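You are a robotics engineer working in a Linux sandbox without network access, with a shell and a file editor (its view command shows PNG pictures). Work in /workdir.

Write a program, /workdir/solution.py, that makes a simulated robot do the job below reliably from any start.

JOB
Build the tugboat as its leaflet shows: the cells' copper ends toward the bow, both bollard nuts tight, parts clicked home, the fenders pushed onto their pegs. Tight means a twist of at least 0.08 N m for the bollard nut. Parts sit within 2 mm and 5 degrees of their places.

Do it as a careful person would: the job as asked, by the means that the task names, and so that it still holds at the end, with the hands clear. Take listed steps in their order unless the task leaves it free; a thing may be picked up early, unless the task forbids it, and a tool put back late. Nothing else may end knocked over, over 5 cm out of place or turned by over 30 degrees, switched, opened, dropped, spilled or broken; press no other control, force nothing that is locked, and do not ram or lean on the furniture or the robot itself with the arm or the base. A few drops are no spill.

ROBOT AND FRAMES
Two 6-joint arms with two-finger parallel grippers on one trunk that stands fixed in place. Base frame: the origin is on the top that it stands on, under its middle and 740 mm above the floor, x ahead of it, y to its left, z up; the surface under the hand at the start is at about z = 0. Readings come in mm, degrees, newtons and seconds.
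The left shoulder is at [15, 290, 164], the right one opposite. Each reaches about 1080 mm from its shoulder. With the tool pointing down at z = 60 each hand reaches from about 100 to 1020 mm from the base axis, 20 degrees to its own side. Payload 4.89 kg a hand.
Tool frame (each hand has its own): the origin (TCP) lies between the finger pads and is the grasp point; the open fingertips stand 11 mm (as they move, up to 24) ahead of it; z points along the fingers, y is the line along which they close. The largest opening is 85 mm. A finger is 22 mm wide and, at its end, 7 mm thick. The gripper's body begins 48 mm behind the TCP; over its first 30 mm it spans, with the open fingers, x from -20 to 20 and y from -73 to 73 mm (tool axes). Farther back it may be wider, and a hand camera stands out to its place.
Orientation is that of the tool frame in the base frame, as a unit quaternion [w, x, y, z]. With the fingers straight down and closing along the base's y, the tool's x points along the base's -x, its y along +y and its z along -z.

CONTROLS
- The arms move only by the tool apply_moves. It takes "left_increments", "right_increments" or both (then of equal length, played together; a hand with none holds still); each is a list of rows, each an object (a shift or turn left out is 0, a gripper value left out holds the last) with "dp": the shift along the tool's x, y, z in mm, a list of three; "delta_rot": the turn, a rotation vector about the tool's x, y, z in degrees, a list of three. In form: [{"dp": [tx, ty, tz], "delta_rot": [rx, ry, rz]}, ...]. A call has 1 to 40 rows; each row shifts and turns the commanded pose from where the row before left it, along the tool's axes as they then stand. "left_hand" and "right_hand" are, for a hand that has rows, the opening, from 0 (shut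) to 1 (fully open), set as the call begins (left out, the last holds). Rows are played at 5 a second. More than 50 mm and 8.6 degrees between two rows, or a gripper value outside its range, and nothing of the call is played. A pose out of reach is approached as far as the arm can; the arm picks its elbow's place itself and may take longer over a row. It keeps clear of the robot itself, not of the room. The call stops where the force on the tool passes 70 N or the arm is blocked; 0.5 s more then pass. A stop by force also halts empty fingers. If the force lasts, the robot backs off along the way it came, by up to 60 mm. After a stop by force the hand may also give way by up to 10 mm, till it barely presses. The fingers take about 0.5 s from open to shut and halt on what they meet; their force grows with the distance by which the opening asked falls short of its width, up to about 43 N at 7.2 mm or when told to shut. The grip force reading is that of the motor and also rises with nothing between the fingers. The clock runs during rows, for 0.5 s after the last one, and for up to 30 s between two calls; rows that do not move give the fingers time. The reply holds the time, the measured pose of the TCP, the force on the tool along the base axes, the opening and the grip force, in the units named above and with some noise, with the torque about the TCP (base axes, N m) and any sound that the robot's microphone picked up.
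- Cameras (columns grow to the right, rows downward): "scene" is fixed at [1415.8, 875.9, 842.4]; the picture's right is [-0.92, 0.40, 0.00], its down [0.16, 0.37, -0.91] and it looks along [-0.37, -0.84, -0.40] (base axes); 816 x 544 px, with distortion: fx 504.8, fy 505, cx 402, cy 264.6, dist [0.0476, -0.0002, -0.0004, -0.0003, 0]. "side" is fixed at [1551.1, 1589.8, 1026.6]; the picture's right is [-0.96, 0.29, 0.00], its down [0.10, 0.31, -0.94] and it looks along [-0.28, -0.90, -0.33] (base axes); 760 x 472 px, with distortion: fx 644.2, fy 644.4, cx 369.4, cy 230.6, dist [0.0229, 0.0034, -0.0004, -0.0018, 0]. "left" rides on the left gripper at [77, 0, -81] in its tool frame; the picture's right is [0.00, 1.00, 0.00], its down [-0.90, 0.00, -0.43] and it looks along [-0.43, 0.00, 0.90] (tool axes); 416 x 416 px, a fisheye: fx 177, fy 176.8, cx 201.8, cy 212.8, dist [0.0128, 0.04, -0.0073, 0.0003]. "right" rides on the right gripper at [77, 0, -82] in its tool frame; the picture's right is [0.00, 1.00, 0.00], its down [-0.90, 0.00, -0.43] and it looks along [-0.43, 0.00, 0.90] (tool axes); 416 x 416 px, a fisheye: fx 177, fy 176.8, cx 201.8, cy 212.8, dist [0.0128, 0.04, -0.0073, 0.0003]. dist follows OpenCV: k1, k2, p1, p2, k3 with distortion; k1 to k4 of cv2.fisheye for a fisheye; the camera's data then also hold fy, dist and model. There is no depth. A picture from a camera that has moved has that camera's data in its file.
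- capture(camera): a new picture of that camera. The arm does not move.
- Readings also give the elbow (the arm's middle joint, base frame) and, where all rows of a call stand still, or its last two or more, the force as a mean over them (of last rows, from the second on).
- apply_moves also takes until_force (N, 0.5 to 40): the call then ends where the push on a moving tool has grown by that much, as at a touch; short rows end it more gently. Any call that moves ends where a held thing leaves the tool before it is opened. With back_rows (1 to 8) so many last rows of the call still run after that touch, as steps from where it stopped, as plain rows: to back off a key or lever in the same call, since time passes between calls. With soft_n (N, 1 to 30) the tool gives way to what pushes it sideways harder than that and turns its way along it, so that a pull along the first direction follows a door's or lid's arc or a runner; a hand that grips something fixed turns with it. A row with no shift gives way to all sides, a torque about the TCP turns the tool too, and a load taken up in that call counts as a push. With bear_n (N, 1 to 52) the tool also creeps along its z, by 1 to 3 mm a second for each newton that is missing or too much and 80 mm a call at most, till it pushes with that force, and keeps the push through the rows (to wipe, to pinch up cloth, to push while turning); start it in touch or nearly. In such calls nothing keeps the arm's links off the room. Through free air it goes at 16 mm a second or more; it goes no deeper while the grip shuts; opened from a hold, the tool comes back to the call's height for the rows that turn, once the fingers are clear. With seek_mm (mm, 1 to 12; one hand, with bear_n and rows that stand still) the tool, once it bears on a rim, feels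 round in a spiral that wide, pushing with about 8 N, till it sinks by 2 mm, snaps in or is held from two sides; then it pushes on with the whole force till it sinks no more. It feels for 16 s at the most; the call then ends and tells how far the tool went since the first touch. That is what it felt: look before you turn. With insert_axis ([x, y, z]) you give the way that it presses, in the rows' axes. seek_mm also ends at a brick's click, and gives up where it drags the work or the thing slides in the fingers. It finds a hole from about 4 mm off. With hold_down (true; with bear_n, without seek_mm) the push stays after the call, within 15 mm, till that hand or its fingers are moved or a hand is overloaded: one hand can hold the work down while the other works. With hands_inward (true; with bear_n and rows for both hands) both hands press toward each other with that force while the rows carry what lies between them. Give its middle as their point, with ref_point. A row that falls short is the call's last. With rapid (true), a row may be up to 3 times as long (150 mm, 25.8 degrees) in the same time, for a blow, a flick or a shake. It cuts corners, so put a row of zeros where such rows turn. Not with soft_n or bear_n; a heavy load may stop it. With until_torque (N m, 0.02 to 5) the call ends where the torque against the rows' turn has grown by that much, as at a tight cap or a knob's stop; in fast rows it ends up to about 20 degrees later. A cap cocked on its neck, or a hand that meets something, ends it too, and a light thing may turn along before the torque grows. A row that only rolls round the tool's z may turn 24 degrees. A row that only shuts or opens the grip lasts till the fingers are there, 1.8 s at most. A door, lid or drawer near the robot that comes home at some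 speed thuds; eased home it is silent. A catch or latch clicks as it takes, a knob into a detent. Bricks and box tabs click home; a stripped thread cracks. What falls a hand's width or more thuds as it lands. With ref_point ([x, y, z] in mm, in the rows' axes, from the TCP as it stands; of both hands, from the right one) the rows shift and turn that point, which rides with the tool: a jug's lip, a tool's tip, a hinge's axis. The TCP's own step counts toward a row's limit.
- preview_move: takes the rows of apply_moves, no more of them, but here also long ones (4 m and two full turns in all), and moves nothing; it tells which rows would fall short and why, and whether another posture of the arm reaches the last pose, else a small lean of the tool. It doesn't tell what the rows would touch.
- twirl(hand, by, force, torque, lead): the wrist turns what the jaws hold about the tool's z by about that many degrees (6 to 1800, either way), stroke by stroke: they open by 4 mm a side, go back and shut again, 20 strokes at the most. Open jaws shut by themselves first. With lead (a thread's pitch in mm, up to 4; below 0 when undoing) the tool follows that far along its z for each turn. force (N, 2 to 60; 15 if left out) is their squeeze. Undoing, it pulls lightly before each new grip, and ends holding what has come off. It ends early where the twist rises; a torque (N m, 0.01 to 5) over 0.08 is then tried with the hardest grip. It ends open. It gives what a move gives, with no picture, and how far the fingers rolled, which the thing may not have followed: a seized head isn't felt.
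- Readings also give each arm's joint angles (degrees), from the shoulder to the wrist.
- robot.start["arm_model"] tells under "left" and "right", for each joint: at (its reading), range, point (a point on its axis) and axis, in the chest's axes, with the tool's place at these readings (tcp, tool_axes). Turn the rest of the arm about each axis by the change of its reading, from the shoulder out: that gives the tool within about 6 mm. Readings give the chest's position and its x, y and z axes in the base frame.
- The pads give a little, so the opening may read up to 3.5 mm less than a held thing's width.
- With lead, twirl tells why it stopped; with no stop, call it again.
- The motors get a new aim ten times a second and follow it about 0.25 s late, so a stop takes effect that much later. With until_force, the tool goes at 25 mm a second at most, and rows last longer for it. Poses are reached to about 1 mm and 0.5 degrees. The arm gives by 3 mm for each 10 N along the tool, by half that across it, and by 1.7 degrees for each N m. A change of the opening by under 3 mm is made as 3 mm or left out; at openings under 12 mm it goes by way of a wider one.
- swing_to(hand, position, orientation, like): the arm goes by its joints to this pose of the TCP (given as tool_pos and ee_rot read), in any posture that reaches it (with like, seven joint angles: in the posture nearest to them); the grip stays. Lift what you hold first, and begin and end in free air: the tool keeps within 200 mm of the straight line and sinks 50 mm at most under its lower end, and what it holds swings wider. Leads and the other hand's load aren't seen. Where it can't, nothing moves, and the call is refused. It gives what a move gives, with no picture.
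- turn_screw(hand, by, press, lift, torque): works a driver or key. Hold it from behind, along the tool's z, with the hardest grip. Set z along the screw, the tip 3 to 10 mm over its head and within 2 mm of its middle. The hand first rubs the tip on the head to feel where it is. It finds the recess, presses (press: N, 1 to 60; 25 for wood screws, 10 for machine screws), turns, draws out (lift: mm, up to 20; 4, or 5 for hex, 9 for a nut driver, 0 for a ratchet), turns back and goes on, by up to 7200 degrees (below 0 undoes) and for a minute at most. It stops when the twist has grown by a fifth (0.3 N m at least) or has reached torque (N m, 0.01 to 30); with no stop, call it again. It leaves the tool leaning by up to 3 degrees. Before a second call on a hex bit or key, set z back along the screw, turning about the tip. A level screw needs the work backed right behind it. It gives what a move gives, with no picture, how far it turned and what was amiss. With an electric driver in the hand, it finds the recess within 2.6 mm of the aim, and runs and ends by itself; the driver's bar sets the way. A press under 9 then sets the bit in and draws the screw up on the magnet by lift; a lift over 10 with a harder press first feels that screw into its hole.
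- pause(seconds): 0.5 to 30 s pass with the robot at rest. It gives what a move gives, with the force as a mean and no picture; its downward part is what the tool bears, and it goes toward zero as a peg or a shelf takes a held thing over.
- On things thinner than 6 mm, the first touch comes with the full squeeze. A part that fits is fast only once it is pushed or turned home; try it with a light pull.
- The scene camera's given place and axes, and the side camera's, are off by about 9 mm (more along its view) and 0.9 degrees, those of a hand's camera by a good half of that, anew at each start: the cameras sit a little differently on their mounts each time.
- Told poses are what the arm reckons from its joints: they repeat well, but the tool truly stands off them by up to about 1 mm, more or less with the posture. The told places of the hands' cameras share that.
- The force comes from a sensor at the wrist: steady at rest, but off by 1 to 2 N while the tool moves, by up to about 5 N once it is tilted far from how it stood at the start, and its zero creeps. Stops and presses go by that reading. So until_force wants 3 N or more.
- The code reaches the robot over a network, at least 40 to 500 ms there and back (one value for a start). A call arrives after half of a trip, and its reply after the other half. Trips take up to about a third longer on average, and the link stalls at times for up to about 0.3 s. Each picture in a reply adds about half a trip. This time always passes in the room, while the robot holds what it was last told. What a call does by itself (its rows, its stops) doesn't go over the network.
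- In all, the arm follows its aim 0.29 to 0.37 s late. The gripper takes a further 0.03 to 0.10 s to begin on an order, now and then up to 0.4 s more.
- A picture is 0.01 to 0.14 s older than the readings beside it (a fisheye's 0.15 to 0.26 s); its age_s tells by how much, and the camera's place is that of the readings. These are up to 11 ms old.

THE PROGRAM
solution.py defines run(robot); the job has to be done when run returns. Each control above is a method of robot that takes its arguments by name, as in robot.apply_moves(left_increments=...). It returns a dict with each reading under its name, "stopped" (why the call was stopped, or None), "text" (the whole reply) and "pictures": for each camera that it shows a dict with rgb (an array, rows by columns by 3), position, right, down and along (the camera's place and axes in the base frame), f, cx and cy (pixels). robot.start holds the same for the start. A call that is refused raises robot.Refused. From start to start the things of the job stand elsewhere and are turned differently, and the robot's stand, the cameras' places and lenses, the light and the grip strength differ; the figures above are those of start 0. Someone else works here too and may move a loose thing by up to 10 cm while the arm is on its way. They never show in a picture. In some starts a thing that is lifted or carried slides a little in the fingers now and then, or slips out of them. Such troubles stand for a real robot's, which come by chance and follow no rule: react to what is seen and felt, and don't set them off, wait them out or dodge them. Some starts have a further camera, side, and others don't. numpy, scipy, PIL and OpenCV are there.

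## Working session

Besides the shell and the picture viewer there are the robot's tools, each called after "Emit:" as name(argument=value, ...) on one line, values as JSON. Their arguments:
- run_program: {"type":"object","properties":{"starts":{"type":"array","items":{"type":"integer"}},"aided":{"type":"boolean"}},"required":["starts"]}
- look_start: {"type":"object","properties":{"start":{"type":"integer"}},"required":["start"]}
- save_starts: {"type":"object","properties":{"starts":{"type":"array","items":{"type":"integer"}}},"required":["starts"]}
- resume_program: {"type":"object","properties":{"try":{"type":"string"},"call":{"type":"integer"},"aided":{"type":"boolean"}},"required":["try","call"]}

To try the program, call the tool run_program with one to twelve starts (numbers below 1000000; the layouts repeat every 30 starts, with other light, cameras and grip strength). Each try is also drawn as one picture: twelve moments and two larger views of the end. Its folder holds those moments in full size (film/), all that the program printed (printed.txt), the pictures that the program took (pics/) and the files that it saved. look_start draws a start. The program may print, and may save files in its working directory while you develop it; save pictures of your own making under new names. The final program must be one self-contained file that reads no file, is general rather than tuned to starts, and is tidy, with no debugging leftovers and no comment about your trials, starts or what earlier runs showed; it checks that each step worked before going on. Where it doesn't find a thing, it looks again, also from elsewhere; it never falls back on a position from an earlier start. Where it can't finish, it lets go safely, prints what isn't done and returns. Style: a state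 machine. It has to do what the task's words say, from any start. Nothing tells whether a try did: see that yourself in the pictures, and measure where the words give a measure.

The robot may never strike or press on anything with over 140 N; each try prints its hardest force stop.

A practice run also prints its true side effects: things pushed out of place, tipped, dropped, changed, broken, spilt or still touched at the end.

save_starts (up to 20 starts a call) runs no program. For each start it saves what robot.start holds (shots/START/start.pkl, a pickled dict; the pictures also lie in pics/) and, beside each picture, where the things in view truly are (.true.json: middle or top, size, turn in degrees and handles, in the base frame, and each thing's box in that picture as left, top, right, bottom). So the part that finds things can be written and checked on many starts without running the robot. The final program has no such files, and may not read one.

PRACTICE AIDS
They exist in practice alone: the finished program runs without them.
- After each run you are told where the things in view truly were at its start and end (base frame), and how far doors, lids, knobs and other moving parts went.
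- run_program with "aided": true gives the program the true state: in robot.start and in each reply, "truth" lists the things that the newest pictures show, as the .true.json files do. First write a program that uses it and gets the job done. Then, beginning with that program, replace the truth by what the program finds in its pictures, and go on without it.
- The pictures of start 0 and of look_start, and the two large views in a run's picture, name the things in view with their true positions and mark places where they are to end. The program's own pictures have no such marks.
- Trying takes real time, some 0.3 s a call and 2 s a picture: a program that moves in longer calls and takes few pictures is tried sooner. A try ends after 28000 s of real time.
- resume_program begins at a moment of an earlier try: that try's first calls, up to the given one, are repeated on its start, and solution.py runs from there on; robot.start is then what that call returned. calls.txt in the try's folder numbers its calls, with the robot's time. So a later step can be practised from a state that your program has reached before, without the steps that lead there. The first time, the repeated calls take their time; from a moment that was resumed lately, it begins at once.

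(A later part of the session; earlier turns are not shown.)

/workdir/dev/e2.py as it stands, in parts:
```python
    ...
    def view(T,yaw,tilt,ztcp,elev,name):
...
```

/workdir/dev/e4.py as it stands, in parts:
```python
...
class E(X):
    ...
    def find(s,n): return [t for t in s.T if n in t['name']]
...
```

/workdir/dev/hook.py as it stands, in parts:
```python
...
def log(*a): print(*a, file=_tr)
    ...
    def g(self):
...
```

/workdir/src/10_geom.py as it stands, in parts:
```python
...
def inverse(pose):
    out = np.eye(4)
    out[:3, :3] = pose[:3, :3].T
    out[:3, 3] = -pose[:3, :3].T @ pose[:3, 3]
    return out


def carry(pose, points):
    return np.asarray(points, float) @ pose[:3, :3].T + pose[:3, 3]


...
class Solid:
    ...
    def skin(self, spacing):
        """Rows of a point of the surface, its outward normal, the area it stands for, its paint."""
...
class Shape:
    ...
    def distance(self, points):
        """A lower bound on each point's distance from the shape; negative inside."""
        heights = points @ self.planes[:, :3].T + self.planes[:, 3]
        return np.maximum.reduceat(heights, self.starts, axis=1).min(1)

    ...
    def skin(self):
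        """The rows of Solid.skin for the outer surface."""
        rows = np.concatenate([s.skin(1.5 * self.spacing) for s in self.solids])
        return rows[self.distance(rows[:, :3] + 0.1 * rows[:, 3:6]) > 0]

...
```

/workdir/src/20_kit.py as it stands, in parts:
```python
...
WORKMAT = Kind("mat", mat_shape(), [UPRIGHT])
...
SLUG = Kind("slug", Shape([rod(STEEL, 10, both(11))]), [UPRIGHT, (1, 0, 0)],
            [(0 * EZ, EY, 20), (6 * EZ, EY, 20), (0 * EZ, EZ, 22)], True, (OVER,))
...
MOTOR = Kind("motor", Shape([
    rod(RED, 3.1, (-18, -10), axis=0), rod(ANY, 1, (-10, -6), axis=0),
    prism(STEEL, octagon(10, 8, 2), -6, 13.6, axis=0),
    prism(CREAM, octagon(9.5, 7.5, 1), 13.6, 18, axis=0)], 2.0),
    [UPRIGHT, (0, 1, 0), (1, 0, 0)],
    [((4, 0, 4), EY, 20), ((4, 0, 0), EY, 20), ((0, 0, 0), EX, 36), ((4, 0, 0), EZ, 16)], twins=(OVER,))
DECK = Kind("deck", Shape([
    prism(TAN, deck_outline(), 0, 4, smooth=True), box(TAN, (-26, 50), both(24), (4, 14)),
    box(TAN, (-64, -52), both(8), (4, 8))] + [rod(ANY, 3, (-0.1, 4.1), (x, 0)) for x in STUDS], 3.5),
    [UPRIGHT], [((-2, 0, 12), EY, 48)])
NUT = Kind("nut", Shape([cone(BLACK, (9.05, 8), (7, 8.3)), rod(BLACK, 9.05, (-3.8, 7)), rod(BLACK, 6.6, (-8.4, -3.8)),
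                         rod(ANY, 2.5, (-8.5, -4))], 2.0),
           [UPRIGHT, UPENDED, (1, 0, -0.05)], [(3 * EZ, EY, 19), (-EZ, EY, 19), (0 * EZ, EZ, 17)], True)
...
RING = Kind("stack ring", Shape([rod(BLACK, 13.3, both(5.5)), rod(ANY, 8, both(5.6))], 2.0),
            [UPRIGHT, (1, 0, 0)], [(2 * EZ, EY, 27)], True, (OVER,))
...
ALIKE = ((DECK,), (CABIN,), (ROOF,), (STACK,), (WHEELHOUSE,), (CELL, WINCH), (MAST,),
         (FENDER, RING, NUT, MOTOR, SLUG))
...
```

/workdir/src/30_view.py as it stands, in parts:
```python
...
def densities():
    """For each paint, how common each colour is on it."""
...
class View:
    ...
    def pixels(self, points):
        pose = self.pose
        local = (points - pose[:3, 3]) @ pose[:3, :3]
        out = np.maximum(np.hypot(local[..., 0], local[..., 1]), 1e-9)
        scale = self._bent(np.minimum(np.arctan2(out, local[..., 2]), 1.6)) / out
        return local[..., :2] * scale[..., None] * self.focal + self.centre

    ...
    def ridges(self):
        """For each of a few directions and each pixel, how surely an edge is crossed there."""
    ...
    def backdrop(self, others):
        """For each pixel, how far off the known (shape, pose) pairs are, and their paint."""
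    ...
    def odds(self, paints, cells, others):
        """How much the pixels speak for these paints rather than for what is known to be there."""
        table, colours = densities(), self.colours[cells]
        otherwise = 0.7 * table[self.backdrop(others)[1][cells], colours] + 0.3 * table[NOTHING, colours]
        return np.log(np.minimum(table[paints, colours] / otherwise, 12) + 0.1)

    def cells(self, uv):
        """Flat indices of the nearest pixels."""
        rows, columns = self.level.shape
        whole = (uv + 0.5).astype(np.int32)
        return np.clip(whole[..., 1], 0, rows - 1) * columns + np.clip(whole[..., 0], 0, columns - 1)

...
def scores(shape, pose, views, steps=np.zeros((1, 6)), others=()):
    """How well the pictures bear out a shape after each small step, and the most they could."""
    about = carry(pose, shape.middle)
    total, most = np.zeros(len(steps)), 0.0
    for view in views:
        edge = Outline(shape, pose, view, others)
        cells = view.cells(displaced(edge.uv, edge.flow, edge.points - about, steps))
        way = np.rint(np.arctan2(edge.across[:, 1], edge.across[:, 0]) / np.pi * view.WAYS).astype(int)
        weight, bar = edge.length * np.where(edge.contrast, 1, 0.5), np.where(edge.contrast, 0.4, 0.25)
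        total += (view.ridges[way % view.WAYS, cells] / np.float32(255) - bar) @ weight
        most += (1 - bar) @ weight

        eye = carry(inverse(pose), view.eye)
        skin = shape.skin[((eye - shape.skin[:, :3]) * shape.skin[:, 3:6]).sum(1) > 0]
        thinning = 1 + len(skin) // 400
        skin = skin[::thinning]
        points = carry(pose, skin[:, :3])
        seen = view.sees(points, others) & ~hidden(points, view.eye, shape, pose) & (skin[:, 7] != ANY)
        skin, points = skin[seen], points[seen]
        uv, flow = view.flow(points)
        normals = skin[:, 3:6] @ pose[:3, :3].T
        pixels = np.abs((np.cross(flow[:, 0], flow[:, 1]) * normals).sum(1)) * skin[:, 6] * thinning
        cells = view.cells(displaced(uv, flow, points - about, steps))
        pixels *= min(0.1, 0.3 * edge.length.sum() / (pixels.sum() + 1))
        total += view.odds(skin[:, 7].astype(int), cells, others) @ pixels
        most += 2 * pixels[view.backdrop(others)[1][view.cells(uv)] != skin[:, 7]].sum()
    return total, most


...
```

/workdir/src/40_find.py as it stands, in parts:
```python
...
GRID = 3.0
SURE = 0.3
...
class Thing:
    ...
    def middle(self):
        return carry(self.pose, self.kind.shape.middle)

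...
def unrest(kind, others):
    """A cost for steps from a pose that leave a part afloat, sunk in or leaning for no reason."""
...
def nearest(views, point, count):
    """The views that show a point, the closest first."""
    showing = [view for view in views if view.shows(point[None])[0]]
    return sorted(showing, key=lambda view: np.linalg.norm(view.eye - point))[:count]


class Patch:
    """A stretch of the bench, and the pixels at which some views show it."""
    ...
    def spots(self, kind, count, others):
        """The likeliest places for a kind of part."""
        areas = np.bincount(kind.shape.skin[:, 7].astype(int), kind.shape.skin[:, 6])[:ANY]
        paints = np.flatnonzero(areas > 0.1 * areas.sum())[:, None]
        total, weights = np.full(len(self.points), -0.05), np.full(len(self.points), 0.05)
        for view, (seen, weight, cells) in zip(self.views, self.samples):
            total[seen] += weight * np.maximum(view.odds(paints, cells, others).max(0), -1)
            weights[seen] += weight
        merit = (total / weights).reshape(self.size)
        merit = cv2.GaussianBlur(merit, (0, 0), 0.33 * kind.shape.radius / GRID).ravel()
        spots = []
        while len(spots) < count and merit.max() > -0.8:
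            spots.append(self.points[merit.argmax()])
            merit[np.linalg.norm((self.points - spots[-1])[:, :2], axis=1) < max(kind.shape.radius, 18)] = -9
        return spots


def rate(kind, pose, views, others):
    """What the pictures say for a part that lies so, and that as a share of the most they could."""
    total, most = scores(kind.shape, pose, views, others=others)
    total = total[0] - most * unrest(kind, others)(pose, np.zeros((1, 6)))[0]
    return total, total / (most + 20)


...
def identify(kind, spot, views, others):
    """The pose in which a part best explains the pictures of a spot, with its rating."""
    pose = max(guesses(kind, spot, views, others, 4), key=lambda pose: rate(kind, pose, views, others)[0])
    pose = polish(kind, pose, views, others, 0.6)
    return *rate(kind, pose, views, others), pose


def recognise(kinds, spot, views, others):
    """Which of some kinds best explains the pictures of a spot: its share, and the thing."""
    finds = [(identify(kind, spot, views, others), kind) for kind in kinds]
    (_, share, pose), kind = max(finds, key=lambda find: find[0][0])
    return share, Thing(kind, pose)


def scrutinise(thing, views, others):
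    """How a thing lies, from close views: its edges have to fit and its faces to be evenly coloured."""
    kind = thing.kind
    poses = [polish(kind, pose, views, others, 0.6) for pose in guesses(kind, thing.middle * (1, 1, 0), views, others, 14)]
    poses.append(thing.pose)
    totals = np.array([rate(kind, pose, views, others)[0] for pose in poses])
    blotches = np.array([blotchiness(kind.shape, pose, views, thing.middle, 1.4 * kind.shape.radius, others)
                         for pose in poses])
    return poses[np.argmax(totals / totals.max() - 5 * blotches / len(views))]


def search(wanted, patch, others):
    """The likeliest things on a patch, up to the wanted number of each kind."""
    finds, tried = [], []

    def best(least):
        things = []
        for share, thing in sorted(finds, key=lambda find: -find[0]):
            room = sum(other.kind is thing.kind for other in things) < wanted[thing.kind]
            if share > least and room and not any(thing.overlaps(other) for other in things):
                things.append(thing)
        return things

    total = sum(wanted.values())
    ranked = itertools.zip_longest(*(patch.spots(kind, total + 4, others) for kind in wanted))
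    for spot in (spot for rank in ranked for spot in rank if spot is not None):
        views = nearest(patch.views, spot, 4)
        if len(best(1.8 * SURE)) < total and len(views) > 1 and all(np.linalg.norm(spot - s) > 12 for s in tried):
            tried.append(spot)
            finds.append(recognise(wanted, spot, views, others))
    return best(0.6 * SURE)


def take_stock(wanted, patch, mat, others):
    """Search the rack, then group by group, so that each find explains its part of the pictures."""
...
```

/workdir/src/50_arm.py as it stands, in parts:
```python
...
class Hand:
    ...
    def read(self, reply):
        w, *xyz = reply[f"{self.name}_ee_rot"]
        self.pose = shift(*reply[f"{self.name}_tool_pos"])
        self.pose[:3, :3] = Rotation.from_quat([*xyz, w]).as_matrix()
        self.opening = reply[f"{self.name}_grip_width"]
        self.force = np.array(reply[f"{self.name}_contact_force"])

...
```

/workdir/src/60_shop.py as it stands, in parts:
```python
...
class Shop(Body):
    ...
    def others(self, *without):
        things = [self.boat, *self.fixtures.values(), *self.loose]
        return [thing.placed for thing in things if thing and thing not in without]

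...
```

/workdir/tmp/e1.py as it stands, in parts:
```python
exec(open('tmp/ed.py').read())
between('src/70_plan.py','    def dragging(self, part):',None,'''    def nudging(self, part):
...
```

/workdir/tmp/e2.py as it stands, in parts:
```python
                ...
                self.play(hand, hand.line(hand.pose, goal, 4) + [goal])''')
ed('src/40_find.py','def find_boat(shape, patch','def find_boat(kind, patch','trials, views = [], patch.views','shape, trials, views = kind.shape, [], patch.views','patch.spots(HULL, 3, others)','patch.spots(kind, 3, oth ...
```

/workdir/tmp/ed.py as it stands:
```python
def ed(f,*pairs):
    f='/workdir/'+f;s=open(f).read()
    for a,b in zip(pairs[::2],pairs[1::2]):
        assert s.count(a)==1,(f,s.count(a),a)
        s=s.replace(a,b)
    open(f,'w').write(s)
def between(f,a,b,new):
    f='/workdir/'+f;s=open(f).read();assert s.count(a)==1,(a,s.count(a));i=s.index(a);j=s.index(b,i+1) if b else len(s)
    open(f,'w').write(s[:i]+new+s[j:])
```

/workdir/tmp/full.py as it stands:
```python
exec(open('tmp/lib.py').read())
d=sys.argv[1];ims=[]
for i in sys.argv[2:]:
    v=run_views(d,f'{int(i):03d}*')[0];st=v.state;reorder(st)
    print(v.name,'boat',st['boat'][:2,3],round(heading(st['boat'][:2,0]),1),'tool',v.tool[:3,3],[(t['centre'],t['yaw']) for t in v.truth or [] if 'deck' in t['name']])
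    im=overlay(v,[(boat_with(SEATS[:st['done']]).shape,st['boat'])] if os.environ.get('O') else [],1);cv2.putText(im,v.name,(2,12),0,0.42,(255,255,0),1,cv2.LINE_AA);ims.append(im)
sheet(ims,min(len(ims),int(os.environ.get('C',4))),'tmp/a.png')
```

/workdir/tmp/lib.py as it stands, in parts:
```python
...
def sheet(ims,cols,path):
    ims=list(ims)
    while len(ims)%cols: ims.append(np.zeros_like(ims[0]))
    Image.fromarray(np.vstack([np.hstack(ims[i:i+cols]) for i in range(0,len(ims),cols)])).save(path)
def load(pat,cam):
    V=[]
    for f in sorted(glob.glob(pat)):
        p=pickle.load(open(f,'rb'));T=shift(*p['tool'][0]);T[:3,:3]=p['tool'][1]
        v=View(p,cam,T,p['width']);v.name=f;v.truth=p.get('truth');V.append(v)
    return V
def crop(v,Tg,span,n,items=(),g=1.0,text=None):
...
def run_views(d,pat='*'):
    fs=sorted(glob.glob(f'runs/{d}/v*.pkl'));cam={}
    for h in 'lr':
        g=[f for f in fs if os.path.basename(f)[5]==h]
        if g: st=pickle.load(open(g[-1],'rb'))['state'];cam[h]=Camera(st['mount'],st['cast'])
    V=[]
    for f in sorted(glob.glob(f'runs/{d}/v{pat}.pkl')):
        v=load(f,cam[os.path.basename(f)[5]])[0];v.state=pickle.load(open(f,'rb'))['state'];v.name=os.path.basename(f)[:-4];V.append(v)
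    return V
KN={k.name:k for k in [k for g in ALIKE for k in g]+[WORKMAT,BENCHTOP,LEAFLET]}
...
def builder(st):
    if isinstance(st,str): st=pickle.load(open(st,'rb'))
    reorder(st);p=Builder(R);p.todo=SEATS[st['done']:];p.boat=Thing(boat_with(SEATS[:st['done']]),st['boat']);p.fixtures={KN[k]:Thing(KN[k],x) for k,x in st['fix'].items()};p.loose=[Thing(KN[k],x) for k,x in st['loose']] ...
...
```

```bash
cd /workdir && export OMP_NUM_THREADS=1 OPENBLAS_NUM_THREADS=1; awk '/^== 17 /,0' runs/025_start50/trace.txt | cut -c1-200 | head -22; O=1 C=4 python tmp/full.py 025_start50 228 232 233 236
```

```text
== 17 forward port fender call 867 t1869
  examine>pick v223 cpu2 fender [ 411.8 -205.    27.6] up [-1.0, 0.01, -0.01] dtrue [ 0.2 -1.  -0.6] tilt 90
    feel6 r at [ 421.9 -205.2   47.8] F[ 0.5  0.5 -0.8] w40.5  
    grip 0 -> w23.5 at [ 421.8 -205.1   47.1] F[-0.5  1.1 -0.3]
  pick>route v226 cpu19 r tilt 8 yaw 1 load [ 7.1  0.  20.7] ry [ -0. -98.  -0.]
    go r at [ 413.4 -172.   116.9] F[-0.2  0.8 -0.9] w0.0 row 4 (right hand): the held thing left the tool; the commanded pose is now the measured one 
  align TROUBLE Slipped('the fender slipped out of the fingers') t1921 v228
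  recover>hunt v228 cpu0 
  hunt>examine v228 cpu1 fender [ 406.2 -124.4   22.9] up [-1.0, -0.01, 0.0] dtrue [ 0.8 -0.6  0.1] tilt 90
  examine>pick v232 cpu2 fender [ 406.5 -124.1   23.1] up [-1.0, 0.0, 0.0] dtrue [ 0.5 -0.9 -0.1] tilt 90
  pick>clear_part v235 cpu86 
    feel3 r at [ 406.7 -123.9   60.3] F[0.2 1.1 0.2] w0.0  
  clear_part>examine v235 cpu0 
  examine>pick v235 cpu2 fender [ 407.3 -121.4   23.1] up [-1.0, -0.0, 0.0] dtrue [ 0.7 -0.6 -0.1] tilt 90
  pick>clear_part v238 cpu93 
    feel3 r at [ 408.  -121.5   60.2] F[0.3 1.1 0.4] w0.0  
  clear_part>examine v238 cpu0 
  examine>pick v238 cpu2 fender [ 407.2 -121.2   22.6] up [-1.0, -0.06, -0.0] dtrue [ 0.8 -0.8  0.4] tilt 90
  pick>clear_part v241 cpu82 
    feel3 r at [ 406.2 -123.9   59.8] F[0.4 0.9 0.1] w0.0  
  clear_part>examine v241 cpu0 
  examine>pick v241 cpu2 fender [ 407.2 -121.6   23.1] up [-1.0, 0.0, -0.0] dtrue [ 0.8 -0.4 -0.1] tilt 90
v228_r_hunt boat [449.43  -1.  ] 87.6 tool [ 417.4 -238.6  134.6] [([449.0, -1.0, 58.0], 87.0)]
v232_r_examine boat [449.43  -1.  ] 87.6 tool [ 404.6 -135.2   92.9] [([449.0, -1.0, 58.0], 87.0)]
v233_r_examine boat [449.43  -1.  ] 87.6 tool [ 403.4 -124.    94.5] [([449.0, -1.0, 58.0], 87.0)]
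v236_r_examine boat [449.43  -1.  ] 87.6 tool [ 414.8 -132.8   92.6] [([449.0, -1.0, 58.0], 87.0)]
```

View /workdir/tmp/a.png

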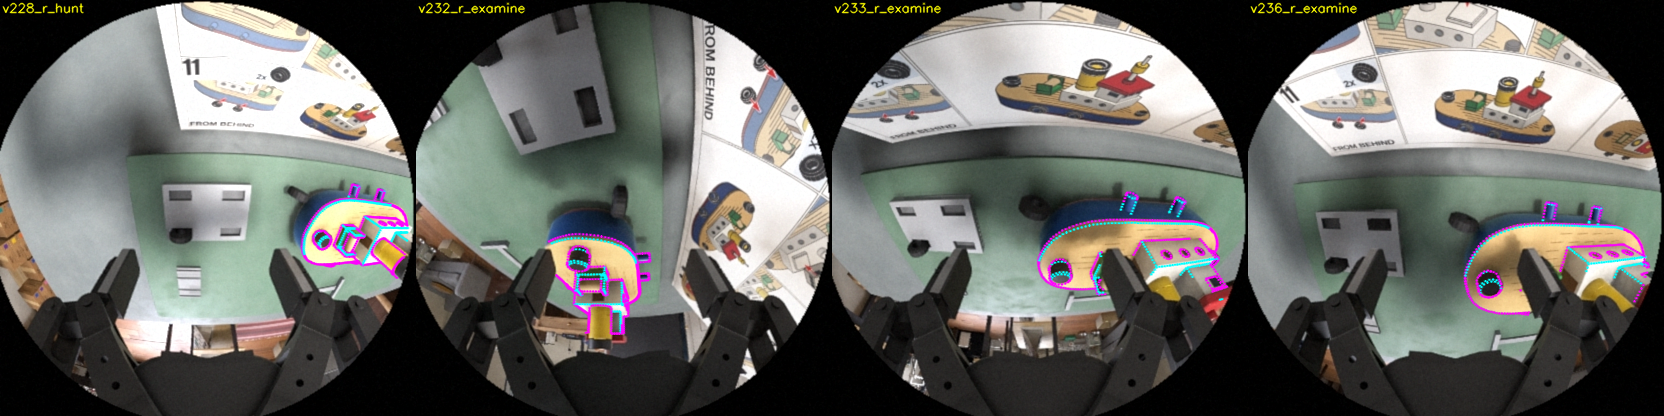

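```bash
cd /workdir && export OMP_NUM_THREADS=1 OPENBLAS_NUM_THREADS=1; cat tmp/t12.py; cut -c1-160 runs/025_start44/trace.txt | grep -v "^    " | head -40; python - <<'E'
exec(open('tmp/lib.py').read())
V=run_views('025_start44','*survey*')
P=np.array([435,-352,10.])
ims=[]
for i0 in range(0,len(V),18):
    for v in nearest(V[i0:i0+18],P,2): ims.append(crop(v,P,100,160,[],0.8,text=v.name[:6]+' %d'%np.linalg.norm(v.eye-P)))
sheet(ims[:16],8,'tmp/a.png')
E
```

```text
exec(open('tmp/lib.py').read())
d='025_start44';V=[v for v in run_views(d) if 50<=int(v.name[1:4])<68]
p=builder(V[0].state);mat=p.fixtures[WORKMAT].pose;others=p.others(*p.loose)
print(mat[:3,3],spin(mat))
T=np.array([435,-352,10.])
patch=Patch(V,mat[:2,3]+(10,0),(200,480),others)
N=nearest(V,T,6);print([(v.name,np.linalg.norm(v.eye-T).round()) for v in N])
for k in (SLUG,MOTOR,NUT,RING):
    sp=patch.spots(k,30,others);print(k.name,[i for i,s in enumerate(sp) if np.linalg.norm((s-T)[:2])<15],len(sp))
    r=identify(k,T*(1,1,0),N[:4],others);print('   ',r[:2],carry(r[2],k.shape.middle),r[2][2,:3])
print([(t.kind.name,t.middle.round()) for t in builder(run_views(d,'068*')[0].state).loose])
sheet([crop(v,T,90,200,[],0.8,v.name) for v in N],6,'tmp/a.png')
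  wake>find_hull v0 cpu0 
  find_hull>calibrate v0 cpu10 
  calibrate>survey v4 cpu10 leaflet [306.9 -15.9] -5.6
  survey>choose v18 cpu53 
== 0 forward slug call 79 t132
  examine>choose v36 cpu4 motor [498.9 177.5  13.9] up [0.06, -1.0, -0.01] dtrue [  75.1 -493.5    3.1] tilt 0
== 0 forward slug call 86 t173
  examine>pick v39 cpu2 slug [ 622.5 -224.8   20. ] up [-0.0, -0.0, 1.0] dtrue [ 0.5 -0.2 -0. ] tilt 0
  pick>route v42 cpu6 r tilt 8 yaw 159 load [-0.9  0.  26.3] ry [180.   0.  12.]
  align>insert v44 cpu2 r tilt 7 yaw -92 load [-0.9 -0.  26.3] slip 0.07/0.25 [-0.7 -0.   1.1] [ 0.  -0.1  0. ] boat [457.9  -9.6] 90.4 dtrue [-0.  -0.1 -0.5]
  insert>check v46 cpu0 
  check>judge v46 cpu2 off [-0.1  0.  -1. ] 0.39 free [ 0.1  0.2 -0.7] ang 5 0.39 boat [457.9  -8.2] 90.1 true [-0.8 -0.3 -0.3]
  press>check v48 cpu0 
  check>judge v48 cpu2 off [-0.1  0.  -0.7] 0.36 free [-0.9  0.2 -0.8] ang 1 0.47 boat [458.6  -7.4] 89.9 true [-0.6 -0.3 -0.3]
== 1 aft slug call 134 t275
  survey>choose v50 cpu47 
== 1 aft slug call 172 t324
  survey>choose v68 cpu58 
== 1 aft slug call 210 t403
  survey>choose v86 cpu48 
== 1 aft slug call 248 t480
  survey>choose v104 cpu51 
== 1 aft slug call 286 t557
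  survey>choose v122 cpu57 
== 1 aft slug call 324 t636
  examine>choose v140 cpu3 motor [497.  175.9  20.5] up [0.12, -0.14, 0.98] dtrue [  77.  -491.9   -3.5] tilt 0
== 1 aft slug call 328 t674
  survey>choose v142 cpu49 
== 1 aft slug call 365 t720
  survey>choose v160 cpu58 
== 1 aft slug call 402 t795
  survey>choose v178 cpu62 
== 1 aft slug call 440 t873
  examine>choose v196 cpu3 motor [501.4 163.5  18.3] up [0.02, -1.0, 0.09] dtrue [  72.6 -479.5   -1.3] tilt 0
== 1 aft slug call 444 t910
  set_down>None v198 cpu0 
  put_leaflet_back>None v198 cpu0 leaflet [306.9 -15.9] -5.6
  withdraw>None v198 cpu0 
```

View /workdir/tmp/a.png

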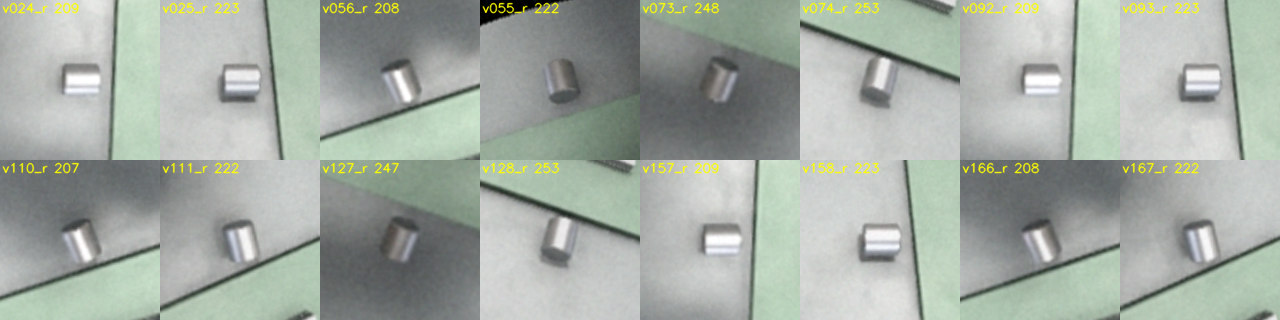

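```bash
cd /workdir && export OMP_NUM_THREADS=1 OPENBLAS_NUM_THREADS=1; python - <<'E'
exec(open('tmp/lib.py').read())
V=run_views('025_start44','03[678]*')+run_views('025_start44','14[01]*')
P=np.array([498,177,15.])
print({(t['name'],tuple(t['centre'])) for v in V for t in v.truth if np.linalg.norm(t['centre']-P)<60})
print([(k,carry(x,KN[k].shape.middle).round()) for k,x in V[0].state['loose']])
ims=[crop(v,P,70,200,[],0.7,text=v.name[:6]) for v in V]
T=densities();T=T/T.sum(1,keepdims=True);D=densities()
names='MAT BENCH WHITE BLACK YELLOW RED GREEN COPPER TAN STEEL BLUE CREAM GREY WOOD'.split()
for b in (MAT,BENCH,GREY,BLUE,TAN):
    o=0.7*D[b]+0.3*D[NOTHING]
    print(names[b].ljust(6),' '.join(f'{names[a][:3]}{(T[a]*np.log(np.minimum(D[a]/o,12)+0.1)).sum():5.1f}' for a in range(2,12)))
v=run_views('025_start44','024*')[0];p=builder(v.state);o=p.others()
def novelty(v,o):
    rows,cols=v.level.shape
    depth,paint=(a.reshape(rows,cols) for a in v.backdrop(o))
    k=np.ones((7,7),np.uint8);d=np.minimum(depth,3000)
    known=(cv2.morphologyEx(paint,cv2.MORPH_GRADIENT,k)>0)|(paint>BENCH)
    return v.ridges.max(0).reshape(rows,cols)*~known
sheet(ims,5,'tmp/a.png')
a=np.array(Image.open('tmp/a.png'))
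row=[]
for i in ('024','073'):
    v=run_views('025_start44',i+'*')[0];row+=[v.rgb,np.dstack([novelty(v,o)]*3)]
row=np.hstack(row);a=np.pad(a,((0,0),(0,row.shape[1]-a.shape[1]),(0,0)));Image.fromarray(np.vstack([a,row])).save('tmp/a.png')
E
```

```text
{('wheelhouse', (489.0, 167.0, 26.0))}
[('fender', array([ 410., -266.,   26.])), ('fender', array([ 410., -206.,   25.])), ('fender', array([ 459., -205.,   26.])), ('fender', array([ 458., -266.,   26.])), ('deck', array([610., -12.,  26.])), ('cabin', array([416., 247.,  29.])), ('roof', array([524., 242.,  18.])), ('smokestack', array([585., 153.,  31.])), ('wheelhouse', array([489., 167.,  26.])), ('cell', array([ 623., -171.,   16.])), ('cell', array([ 509., -175.,   16.])), ('winch', array([695., 301.,  11.])), ('mast', array([645., 316.,  10.])), ('nut', array([640., 264.,  17.])), ('stack ring', array([433., 316.,  12.])), ('nut', array([568., 307.,  17.])), ('slug', array([ 623., -225.,   19.])), ('motor', array([ 574., -315.,   17.])), ('slug', array([492., 185.,  17.]))]
MAT    WHI  2.0 BLA  2.0 YEL  2.2 RED  2.4 GRE  2.3 COP  2.3 TAN  2.0 STE  1.7 BLU  2.4 CRE  2.0
BENCH  WHI  1.4 BLA  1.7 YEL  2.2 RED  2.4 GRE  2.3 COP  2.2 TAN  1.9 STE  1.4 BLU  2.4 CRE  1.8
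GREY   WHI  1.1 BLA  1.3 YEL  2.2 RED  2.4 GRE  2.3 COP  2.3 TAN  1.8 STE  1.0 BLU  2.4 CRE  1.6
BLUE   WHI  2.1 BLA  2.0 YEL  2.2 RED  2.4 GRE  2.3 COP  2.3 TAN  2.1 STE  2.0 BLU  0.4 CRE  2.1
TAN    WHI  1.5 BLA  1.9 YEL  1.9 RED  2.4 GRE  2.3 COP  1.4 TAN  0.3 STE  1.7 BLU  2.4 CRE  1.2
```

View /workdir/tmp/a.png

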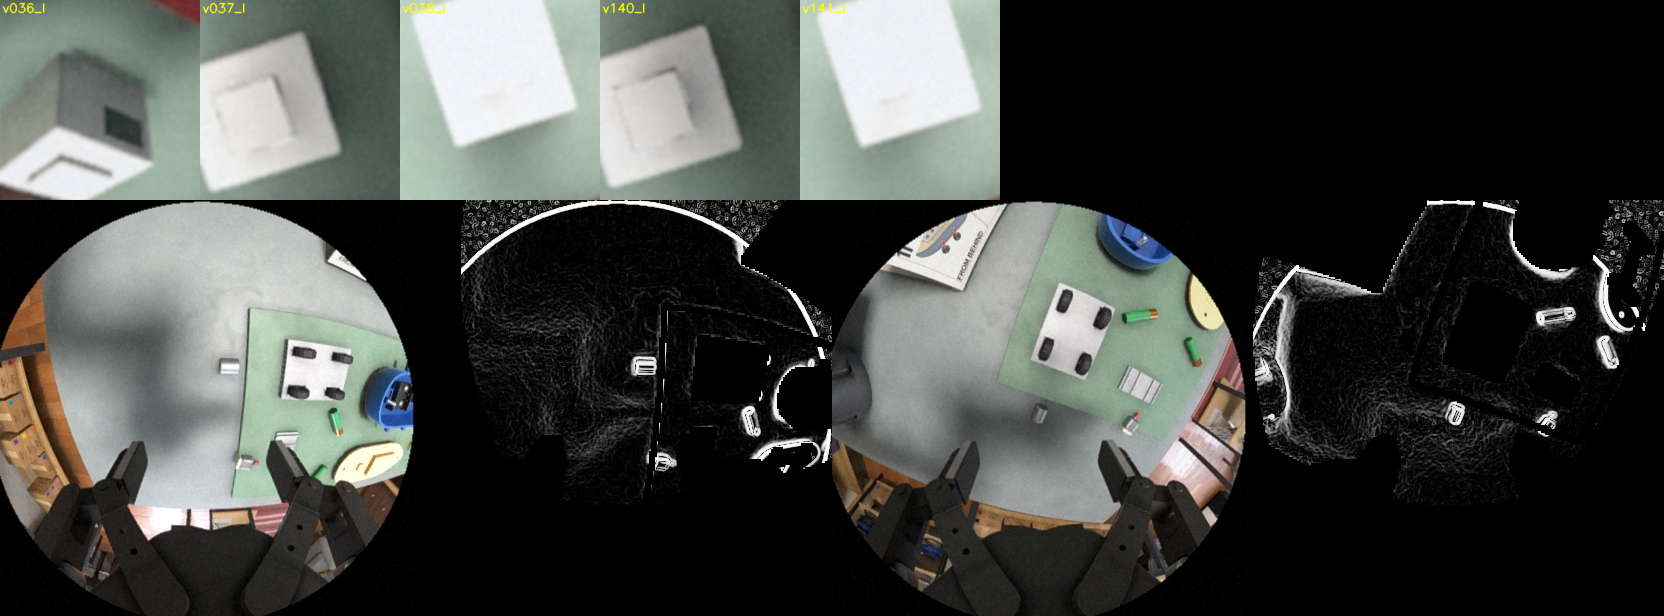

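```bash
cd /workdir && export OMP_NUM_THREADS=1 OPENBLAS_NUM_THREADS=1; cat tmp/ed.py; cat > tmp/p1.py <<'E'
exec(open('tmp/ed.py').read())
ed('src/30_view.py','''    def cells(self, uv):''','''    def strange(self, others):
        """For each pixel, how surely it shows an edge where the mat or the bench should be bare."""
        paints = self.backdrop(others)[1].reshape(self.level.shape)
        bare = (cv2.morphologyEx(paints, cv2.MORPH_GRADIENT, np.ones((7, 7))) == 0) & (paints <= BENCH)
        return self.ridges.max(0) * bare.ravel() / 255

    def cells(self, uv):''')
ed('src/40_find.py','''            total[seen] += weight * np.maximum(view.odds(paints, cells, others).max(0), -1)
''','''            total[seen] += weight * (view.odds(paints, cells, others).max(0).clip(-1) + 2 * view.strange(others)[cells])
''')
ed('src/40_find.py','''    total = total[0] - most * unrest(kind, others)(pose, np.zeros((1, 6)))[0]
''','''    middle = carry(pose, kind.shape.middle[None])
    buried = any(shape.distance(carry(inverse(place), middle))[0] < 0 for shape, place in others)
    total = total[0] - most * (unrest(kind, others)(pose, np.zeros((1, 6)))[0] + buried)
''')
ed('src/40_find.py','''        for share, thing in sorted(finds, key=lambda find: -find[0]):
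''','''        for _, share, thing in sorted(finds, key=lambda find: (find[0], -find[1])):
''')
ed('src/40_find.py','''            finds.append(recognise(wanted, spot, views, others))
    return best(0.6 * SURE)''','''            finds += [(rank > 0, *find) for rank, find in enumerate(recognise(wanted, spot, views, others))]
    return best(0.3 * SURE)''')
between('src/40_find.py','def recognise(','def scrutinise(','''def recognise(kinds, spot, views, others):
    """For each of some kinds, the share and the thing that explain the pictures of a spot, the best first."""
    finds = sorted(((identify(kind, spot, views, others), kind) for kind in kinds), key=lambda find: -find[0][0])
    return [(share, Thing(kind, pose)) for (_, share, pose), kind in finds]


''')
E
python tmp/p1.py; cat > tmp/bench.py <<'E'
exec(open('tmp/lib.py').read())
for d in sys.argv[1:]:
    fs=sorted(glob.glob(f'runs/{d}/v*.pkl'));i0=next(i for i,f in enumerate(fs) if 'survey' in f);i1=i0
    while i1<len(fs) and 'survey' in fs[i1] and i1-i0<18: i1+=1
    V=[run_views(d,os.path.basename(f)[1:4]+'*')[0] for f in fs[i0:i1]]
    if not V[0].truth: continue
    p=builder(V[0].state);mat=p.fixtures[WORKMAT].pose;others=p.others(*p.loose);t0=time.process_time()
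    T={}
    for v in V:
        for t in v.truth:
            k=[k for k in KN if t['name'].endswith(k)]
            if k and k[0] not in('mat','bench','leaflet') and not any(a==k[0] and np.linalg.norm(np.subtract(b,t['centre']))<8 for a,b in T): T[k[0],tuple(t['centre'])]=1
    found=take_stock(p.wanted,Patch(V,mat[:2,3]+(10,0),(200,480),others),mat,others)
    miss=[(a,b) for a,b in T if not any(f.kind.name==a and np.linalg.norm(f.middle-b)<10 for f in found)]
    odd=[(f.kind.name,f.middle.round().tolist()) for f in found if any(a==f.kind.name for a,b in T) and not any(a==f.kind.name and np.linalg.norm(f.middle-b)<10 for a,b in T)]
    sh=[(f.kind.name[:4],round(rate(f.kind,f.pose,nearest(V,f.middle,4),others+[g.placed for g in found if g is not f])[1],2)) for f in found]
    print(d,len(found),f'{time.process_time()-t0:.0f}s miss',miss,'odd',odd,'low',[f'{a}{b}' for a,b in sh if b<0.36],flush=True)
E
(timeout 2400 python tmp/bench.py 025_start{44,40,42,46,48,50,52,53} 021_start{0,1,13,21} 013_start{11,24} > tmp/o1.txt 2>&1 &  timeout 2400 python tmp/bench.py 022_start{32,33,34,38,41,45,47,49} 021_start{5,6,7,9} 015_start{17,26} > tmp/o2.txt 2>&1 & ) ; sleep 420; cat tmp/o1.txt tmp/o2.txt
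```

```text
def ed(f,*pairs):
    f='/workdir/'+f;s=open(f).read()
    for a,b in zip(pairs[::2],pairs[1::2]):
        assert s.count(a)==1,(f,s.count(a),a)
        s=s.replace(a,b)
    open(f,'w').write(s)
def between(f,a,b,new):
    f='/workdir/'+f;s=open(f).read();assert s.count(a)==1,(a,s.count(a));i=s.index(a);j=s.index(b,i+1) if b else len(s)
    open(f,'w').write(s[:i]+new+s[j:])
025_start44 19 41s miss [('slug', (435.0, -352.0, 10.0))] odd [('slug', [470.0, 93.0, 11.0])] low ['slug0.12']
025_start40 19 40s miss [('deck', (610.0, -10.0, 26.0))] odd [('deck', [611.0, -30.0, 26.0])] low []
025_start42 19 37s miss [] odd [] low []
025_start46 19 39s miss [] odd [] low []
025_start48 19 39s miss [] odd [] low ['moto0.33']
025_start50 19 23s miss [] odd [] low []
025_start52 19 24s miss [] odd [] low []
025_start53 19 35s miss [] odd [] low ['slug0.33', 'slug0.3']
021_start0 19 36s miss [] odd [] low []
021_start1 19 41s miss [] odd [] low []
021_start13 19 40s miss [] odd [] low ['moto0.32']
022_start32 19 45s miss [] odd [] low []
022_start33 19 38s miss [] odd [] low []
022_start34 19 40s miss [] odd [] low []
022_start38 19 26s miss [('deck', (610.0, -110.0, 26.0))] odd [('deck', [609.0, -131.0, 25.0])] low []
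022_start41 19 36s miss [] odd [] low ['moto0.17']
022_start45 19 45s miss [('deck', (560.0, -60.0, 26.0))] odd [('deck', [560.0, -89.0, 26.0])] low ['slug0.34', 'slug0.33', 'moto0.17']
022_start47 19 25s miss [] odd [] low []
022_start49 19 43s miss [] odd [] low ['slug0.33']
021_start5 19 29s miss [] odd [] low []
021_start6 19 44s miss [] odd [] low ['moto0.29']
021_start7 19 35s miss [] odd [] low ['moto0.21', 'slug0.27']
```

```bash
cd /workdir && export OMP_NUM_THREADS=1 OPENBLAS_NUM_THREADS=1; cat > tmp/t12.py <<'E'
exec(open('tmp/lib.py').read())
for d in ('025_start40','022_start38','022_start45'):
    st=pickle.load(open(sorted(glob.glob(f'runs/{d}/c*.st'))[0],'rb'));print(d,[carry(x,DECK.shape.middle) for k,x in st['loose'] if k=='deck'])
V=run_views('025_start44','*survey*')
T=np.array([435,-352,10.])
for i0 in (0,18,36):
    W=V[i0:i0+18];p=builder(V[20].state);mat=p.fixtures[WORKMAT].pose;others=p.others(*[t for t in p.loose if t.kind in ALIKE[-1]])
    patch=Patch(W,mat[:2,3]+(10,0),(200,480),others)
    N=nearest(W,T,4);print([(v.name,np.linalg.norm(v.eye-T).round()) for v in N])
    for k in (SLUG,MOTOR,NUT,RING):
        sp=patch.spots(k,30,others);r=identify(k,T*(1,1,0),N,others)
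        print(k.name,[i for i,s in enumerate(sp) if np.linalg.norm((s-T)[:2])<15],len(sp),np.round(r[:2],2),carry(r[2],k.shape.middle),r[2][2,:3])
        if k is SLUG:
            for v in N:
                a,m=scores(k.shape,r[2],[v],others=others);o=v.odds;v.odds=lambda p,c,o:0*c*1.0;e,_=scores(k.shape,r[2],[v],others=others);del v.odds
                print('     ',v.name,f'edge {e[0]:.1f} colour {a[0]-e[0]:.1f} most {m:.1f}')
E
timeout 500 python tmp/t12.py; cat tmp/o1.txt tmp/o2.txt | grep -v "^02[25]"
```

```text
025_start40 [array([610.87, -30.55,  25.53])]
022_start38 [array([ 609.05, -131.14,   25.5 ])]
022_start45 [array([560.03, -86.16,  25.9 ])]
[('v024_r_survey', np.float64(210.0)), ('v025_r_survey', np.float64(223.0)), ('v023_r_survey', np.float64(230.0)), ('v022_r_survey', np.float64(242.0))]
slug [16] 30 [73.19  0.16] [ 434.23 -352.07    9.2 ] [-0.99 -0.11  0.  ]
      v024_r_survey edge 24.6 colour 1.4 most 102.8
      v025_r_survey edge 28.3 colour -27.8 most 109.8
      v023_r_survey edge 8.5 colour 18.5 most 104.0
      v022_r_survey edge 25.1 colour -0.5 most 113.1
motor [9] 30 [-52.21  -0.06] [ 435.32 -347.73    7.62] [0.   0.01 1.  ]
nut [14, 27] 30 [61.31  0.14] [ 434.07 -353.92    9.04] [-0.98 -0.2   0.04]
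stack ring [13, 28] 30 [77.61  0.14] [ 435.31 -350.74   12.65] [-1.  0. -0.]
[('v056_r_survey', np.float64(209.0)), ('v055_r_survey', np.float64(222.0)), ('v057_r_survey', np.float64(223.0)), ('v054_r_survey', np.float64(237.0))]
slug [10] 30 [76.59  0.16] [ 434.7  -351.55    9.72] [-1.    0.02 -0.  ]
      v056_r_survey edge 26.1 colour 1.3 most 108.8
      v055_r_survey edge 15.7 colour 5.2 most 121.7
      v057_r_survey edge 16.6 colour -2.8 most 107.1
      v054_r_survey edge 22.9 colour -6.8 most 121.2
motor [7] 30 [-28.29  -0.03] [ 432.77 -348.92   17.93] [-1.   -0.    0.01]
nut [12, 20] 30 [54.04  0.11] [ 433.63 -354.5     9.73] [-0.99  0.12  0.05]
stack ring [11, 23] 30 [76.9   0.14] [ 435.05 -350.7    12.63] [-0.98  0.21 -0.01]
[('v073_r_survey', np.float64(248.0)), ('v074_r_survey', np.float64(254.0)), ('v072_r_survey', np.float64(258.0)), ('v075_r_survey', np.float64(263.0))]
slug [15, 17] 30 [101.81   0.25] [ 434.24 -351.84    9.68] [-1.   -0.08 -0.  ]
      v073_r_survey edge 23.1 colour 10.4 most 92.6
      v074_r_survey edge 29.9 colour 0.6 most 104.7
      v072_r_survey edge 14.5 colour -4.9 most 92.2
      v075_r_survey edge 26.5 colour 3.1 most 106.1
motor [9] 30 [-6.47 -0.01] [ 432.82 -349.35   18.17] [-1.   -0.01  0.01]
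nut [11, 13] 30 [88.04  0.24] [ 434.3  -347.25    9.27] [-1.    0.06  0.05]
stack ring [9, 14] 30 [132.     0.29] [ 435.44 -349.47   13.73] [-1. -0.  0.]
021_start0 19 36s miss [] odd [] low []
021_start1 19 41s miss [] odd [] low []
021_start13 19 40s miss [] odd [] low ['moto0.32']
021_start21 19 34s miss [] odd [] low ['slug0.22']
021_start5 19 29s miss [] odd [] low []
021_start6 19 44s miss [] odd [] low ['moto0.29']
021_start7 19 35s miss [] odd [] low ['moto0.21', 'slug0.27']
```

```bash
cd /workdir && export OMP_NUM_THREADS=1 OPENBLAS_NUM_THREADS=1; cat > tmp/t12.py <<'E'
exec(open('tmp/lib.py').read())
ims=[]
for d in ('025_start44','022_start41'):
    V=run_views(d,'*survey*');W=V[:18]
    st=pickle.load(open(sorted(glob.glob(f'runs/{d}/c*.st'))[0],'rb'))
    p=builder(st);mat=p.fixtures[WORKMAT].pose;others=p.others(*[t for t in p.loose if t.kind in ALIKE[-1][1:]])
    patch=Patch(W,mat[:2,3]+(10,0),(200,480),p.others(*p.loose))
    for mode in (0,1):
        total, weights = np.full(len(patch.points), -0.05*(1-mode)), np.full(len(patch.points), 0.05)
        for view, (seen, weight, cells) in zip(W, patch.samples):
            total[seen] += weight * (view.odds(np.array([[STEEL]]), cells, others).max(0).clip(-1) if mode==0 else 3*view.strange(others)[cells]-1)
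            weights[seen] += weight
        m=cv2.GaussianBlur((total/weights).reshape(patch.size),(0,0),1.6)
        im=cv2.resize(np.clip((m+1)*85,0,255).astype(np.uint8),None,fx=2,fy=2);im=np.dstack([im]*3)
        for t in p.loose:
            u=(t.middle-patch.points[0])/GRID*2;cv2.putText(im,t.kind.name[:3],(int(u[1])+6,int(u[0])),0,0.35,(255,255,0),1)
        ims.append(im)
sheet(ims,2,'tmp/a.png')
E
timeout 500 python tmp/t12.py
```

```text
(no output)
```

View /workdir/tmp/a.png

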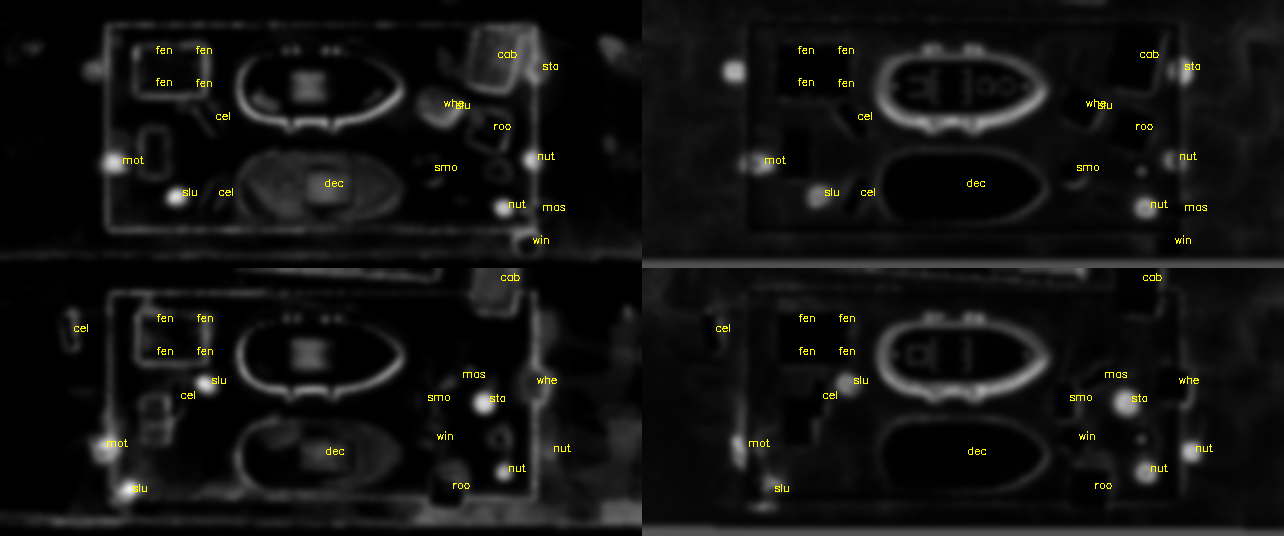

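```bash
cd /workdir && export OMP_NUM_THREADS=1 OPENBLAS_NUM_THREADS=1; cat > tmp/p1.py <<'E'
exec(open('tmp/ed.py').read())
ed('src/30_view.py','''        total += view.odds(skin[:, 7].astype(int), cells, others) @ pixels
        most += 2 * pixels[view.backdrop(others)[1][view.cells(uv)] != skin[:, 7]].sum()
''','''        paints, behind = skin[:, 7].astype(int), view.backdrop(others)[1][view.cells(uv)]
        total += view.odds(paints, cells, others) @ pixels
        most += np.select([behind == paints, (behind == BENCH) & (paints == STEEL)], [0, 0.6], 2) @ pixels
''')
ed('src/40_find.py','''        for _, share, thing in sorted(finds, key=lambda find: (find[0], -find[1])):
''','''        for share, thing in sorted(finds, key=lambda find: -find[0]):
''','''            finds += [(rank > 0, *find) for rank, find in enumerate(recognise(wanted, spot, views, others))]
''','''            finds += recognise(wanted, spot, views, others)
''','+ 2 * view.strange','+ 3 * view.strange','merit.max() > -0.8','merit.max() > -0.5')
between('src/40_find.py','def recognise(','def scrutinise(','''def recognise(kinds, spot, views, others):
    """For each of some kinds, the thing that explains the pictures of a spot, and its share against its rivals."""
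    finds = [(identify(kind, spot, views, others), kind) for kind in kinds]
    top = max(1, *(total for (total, _, _), _ in finds))
    return [(share * max(total / top, 0) ** 2, Thing(kind, pose)) for (total, share, pose), kind in finds]


''')
E
python tmp/p1.py; pkill -f tmp/bench.py; (timeout 2400 python tmp/bench.py 025_start{44,40,42,46,48,50,52,53} 021_start{0,1,13,21} 013_start{11,24} > tmp/o1.txt 2>&1 &  timeout 2400 python tmp/bench.py 022_start{32,33,34,38,41,45,47,49} 021_start{5,6,7,9} 015_start{17,26} > tmp/o2.txt 2>&1 & ) ; sleep 560; cat tmp/o1.txt tmp/o2.txt
```

```text
025_start44 19 41s miss [] odd [] low ['slug0.26']
025_start40 19 45s miss [('deck', (610.0, -10.0, 26.0))] odd [('deck', [611.0, -30.0, 26.0])] low []
025_start42 19 39s miss [] odd [] low []
025_start46 19 42s miss [] odd [] low []
025_start48 19 39s miss [] odd [] low []
025_start50 19 26s miss [] odd [] low []
025_start52 19 25s miss [] odd [] low []
025_start53 19 36s miss [] odd [] low []
021_start0 19 40s miss [] odd [] low []
021_start1 19 45s miss [] odd [] low []
021_start13 19 40s miss [] odd [] low []
021_start21 19 40s miss [] odd [] low ['slug0.35']
013_start11 19 42s miss [] odd [] low []
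Traceback (most recent call last):
  File "/workdir/tmp/bench.py", line 3, in <module>
    fs=sorted(glob.glob(f'runs/{d}/v*.pkl'));i0=next(i for i,f in enumerate(fs) if 'survey' in f);i1=i0
                                                ~~~~^^^^^^^^^^^^^^^^^^^^^^^^^^^^^^^^^^^^^^^^^^^^^
StopIteration
022_start32 18 43s miss [('slug', (665.0, -428.0, 20.0))] odd [] low []
022_start33 19 41s miss [] odd [] low []
022_start34 19 42s miss [] odd [] low []
022_start38 19 31s miss [('deck', (610.0, -110.0, 26.0))] odd [('deck', [609.0, -131.0, 25.0])] low []
022_start41 19 39s miss [] odd [] low ['moto0.23']
022_start45 18 46s miss [('deck', (560.0, -60.0, 26.0)), ('motor', (502.0, -376.0, 17.0))] odd [('deck', [560.0, -89.0, 26.0])] low ['slug0.35']
022_start47 19 27s miss [] odd [] low []
022_start49 19 42s miss [] odd [] low []
021_start5 19 34s miss [] odd [] low []
021_start6 19 48s miss [] odd [] low ['moto0.34']
021_start7 19 39s miss [] odd [] low ['moto0.25']
021_start9 19 47s miss [] odd [] low []
015_start17 19 29s miss [] odd [] low []
```

```bash
cd /workdir && export OMP_NUM_THREADS=1 OPENBLAS_NUM_THREADS=1; cat > tmp/t12.py <<'E'
exec(open('tmp/lib.py').read())
ims=[]
for d,T in (('022_start32',(665,-428,20.)),('022_start45',(502,-376,17.))):
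    W=run_views(d,'*survey*')[:18];T=np.array(T)
    st=pickle.load(open(sorted(glob.glob(f'runs/{d}/c*.st'))[0],'rb'))
    p=builder(st);mat=p.fixtures[WORKMAT].pose;others=p.others(*[t for t in p.loose if t.kind in ALIKE[-1][1:]])
    patch=Patch(W,mat[:2,3]+(10,0),(200,480),p.others(*p.loose));print(mat[:3,3])
    N=nearest(W,T,4)
    for k in (SLUG,MOTOR,NUT,RING):
        sp=patch.spots(k,30,others);c=[(i,s) for i,s in enumerate(sp) if np.linalg.norm((s-T)[:2])<18];r=identify(k,c[0][1] if c else T*(1,1,0),N,others)
        print(k.name,c,len(sp),np.round(r[:2],2),carry(r[2],k.shape.middle),r[2][2,:3])
    ims+=[crop(v,T,80,160,[],0.8,v.name) for v in N]
sheet(ims,8,'tmp/a.png')
E
timeout 500 python tmp/t12.py
```

```text
[ 519.63 -112.6     9.  ]
slug [(13, array([ 662.63, -427.6 ,    9.  ]))] 30 [118.58   0.55] [ 665.   -428.5    20.73] [ 0.1  -0.13  0.99]
motor [(10, array([ 677.63, -439.6 ,    0.  ])), (13, array([ 659.63, -424.6 ,    9.  ]))] 30 [50.42  0.13] [ 665.08 -429.63   24.22] [-1.   -0.07  0.03]
nut [(21, array([ 662.63, -427.6 ,    9.  ]))] 30 [110.16   0.42] [ 665.88 -429.51   17.86] [-1.    0.04  0.01]
stack ring [(21, array([ 665.63, -430.6 ,    9.  ]))] 30 [30.28  0.11] [ 659.74 -428.41   22.67] [-0.99 -0.1   0.05]
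[469.1  -60.36   9.  ]
slug [(10, array([ 498.1 , -369.36,    9.  ]))] 30 [24.28  0.08] [ 495.8  -378.37   18.78] [-0.99 -0.17  0.02]
motor [(11, array([ 498.1 , -369.36,    9.  ])), (16, array([ 492.1 , -390.36,    0.  ]))] 30 [121.53   0.19] [ 501.89 -376.57   16.91] [0.02 0.06 1.  ]
nut [(13, array([ 504.1 , -369.36,    9.  ]))] 30 [13.41  0.03] [ 499.52 -376.34   18.4 ] [ 0.08 -0.03 -1.  ]
stack ring [(14, array([ 504.1 , -369.36,    9.  ]))] 30 [-24.07  -0.05] [ 499.35 -382.49   15.6 ] [-0.09  0.    1.  ]
```

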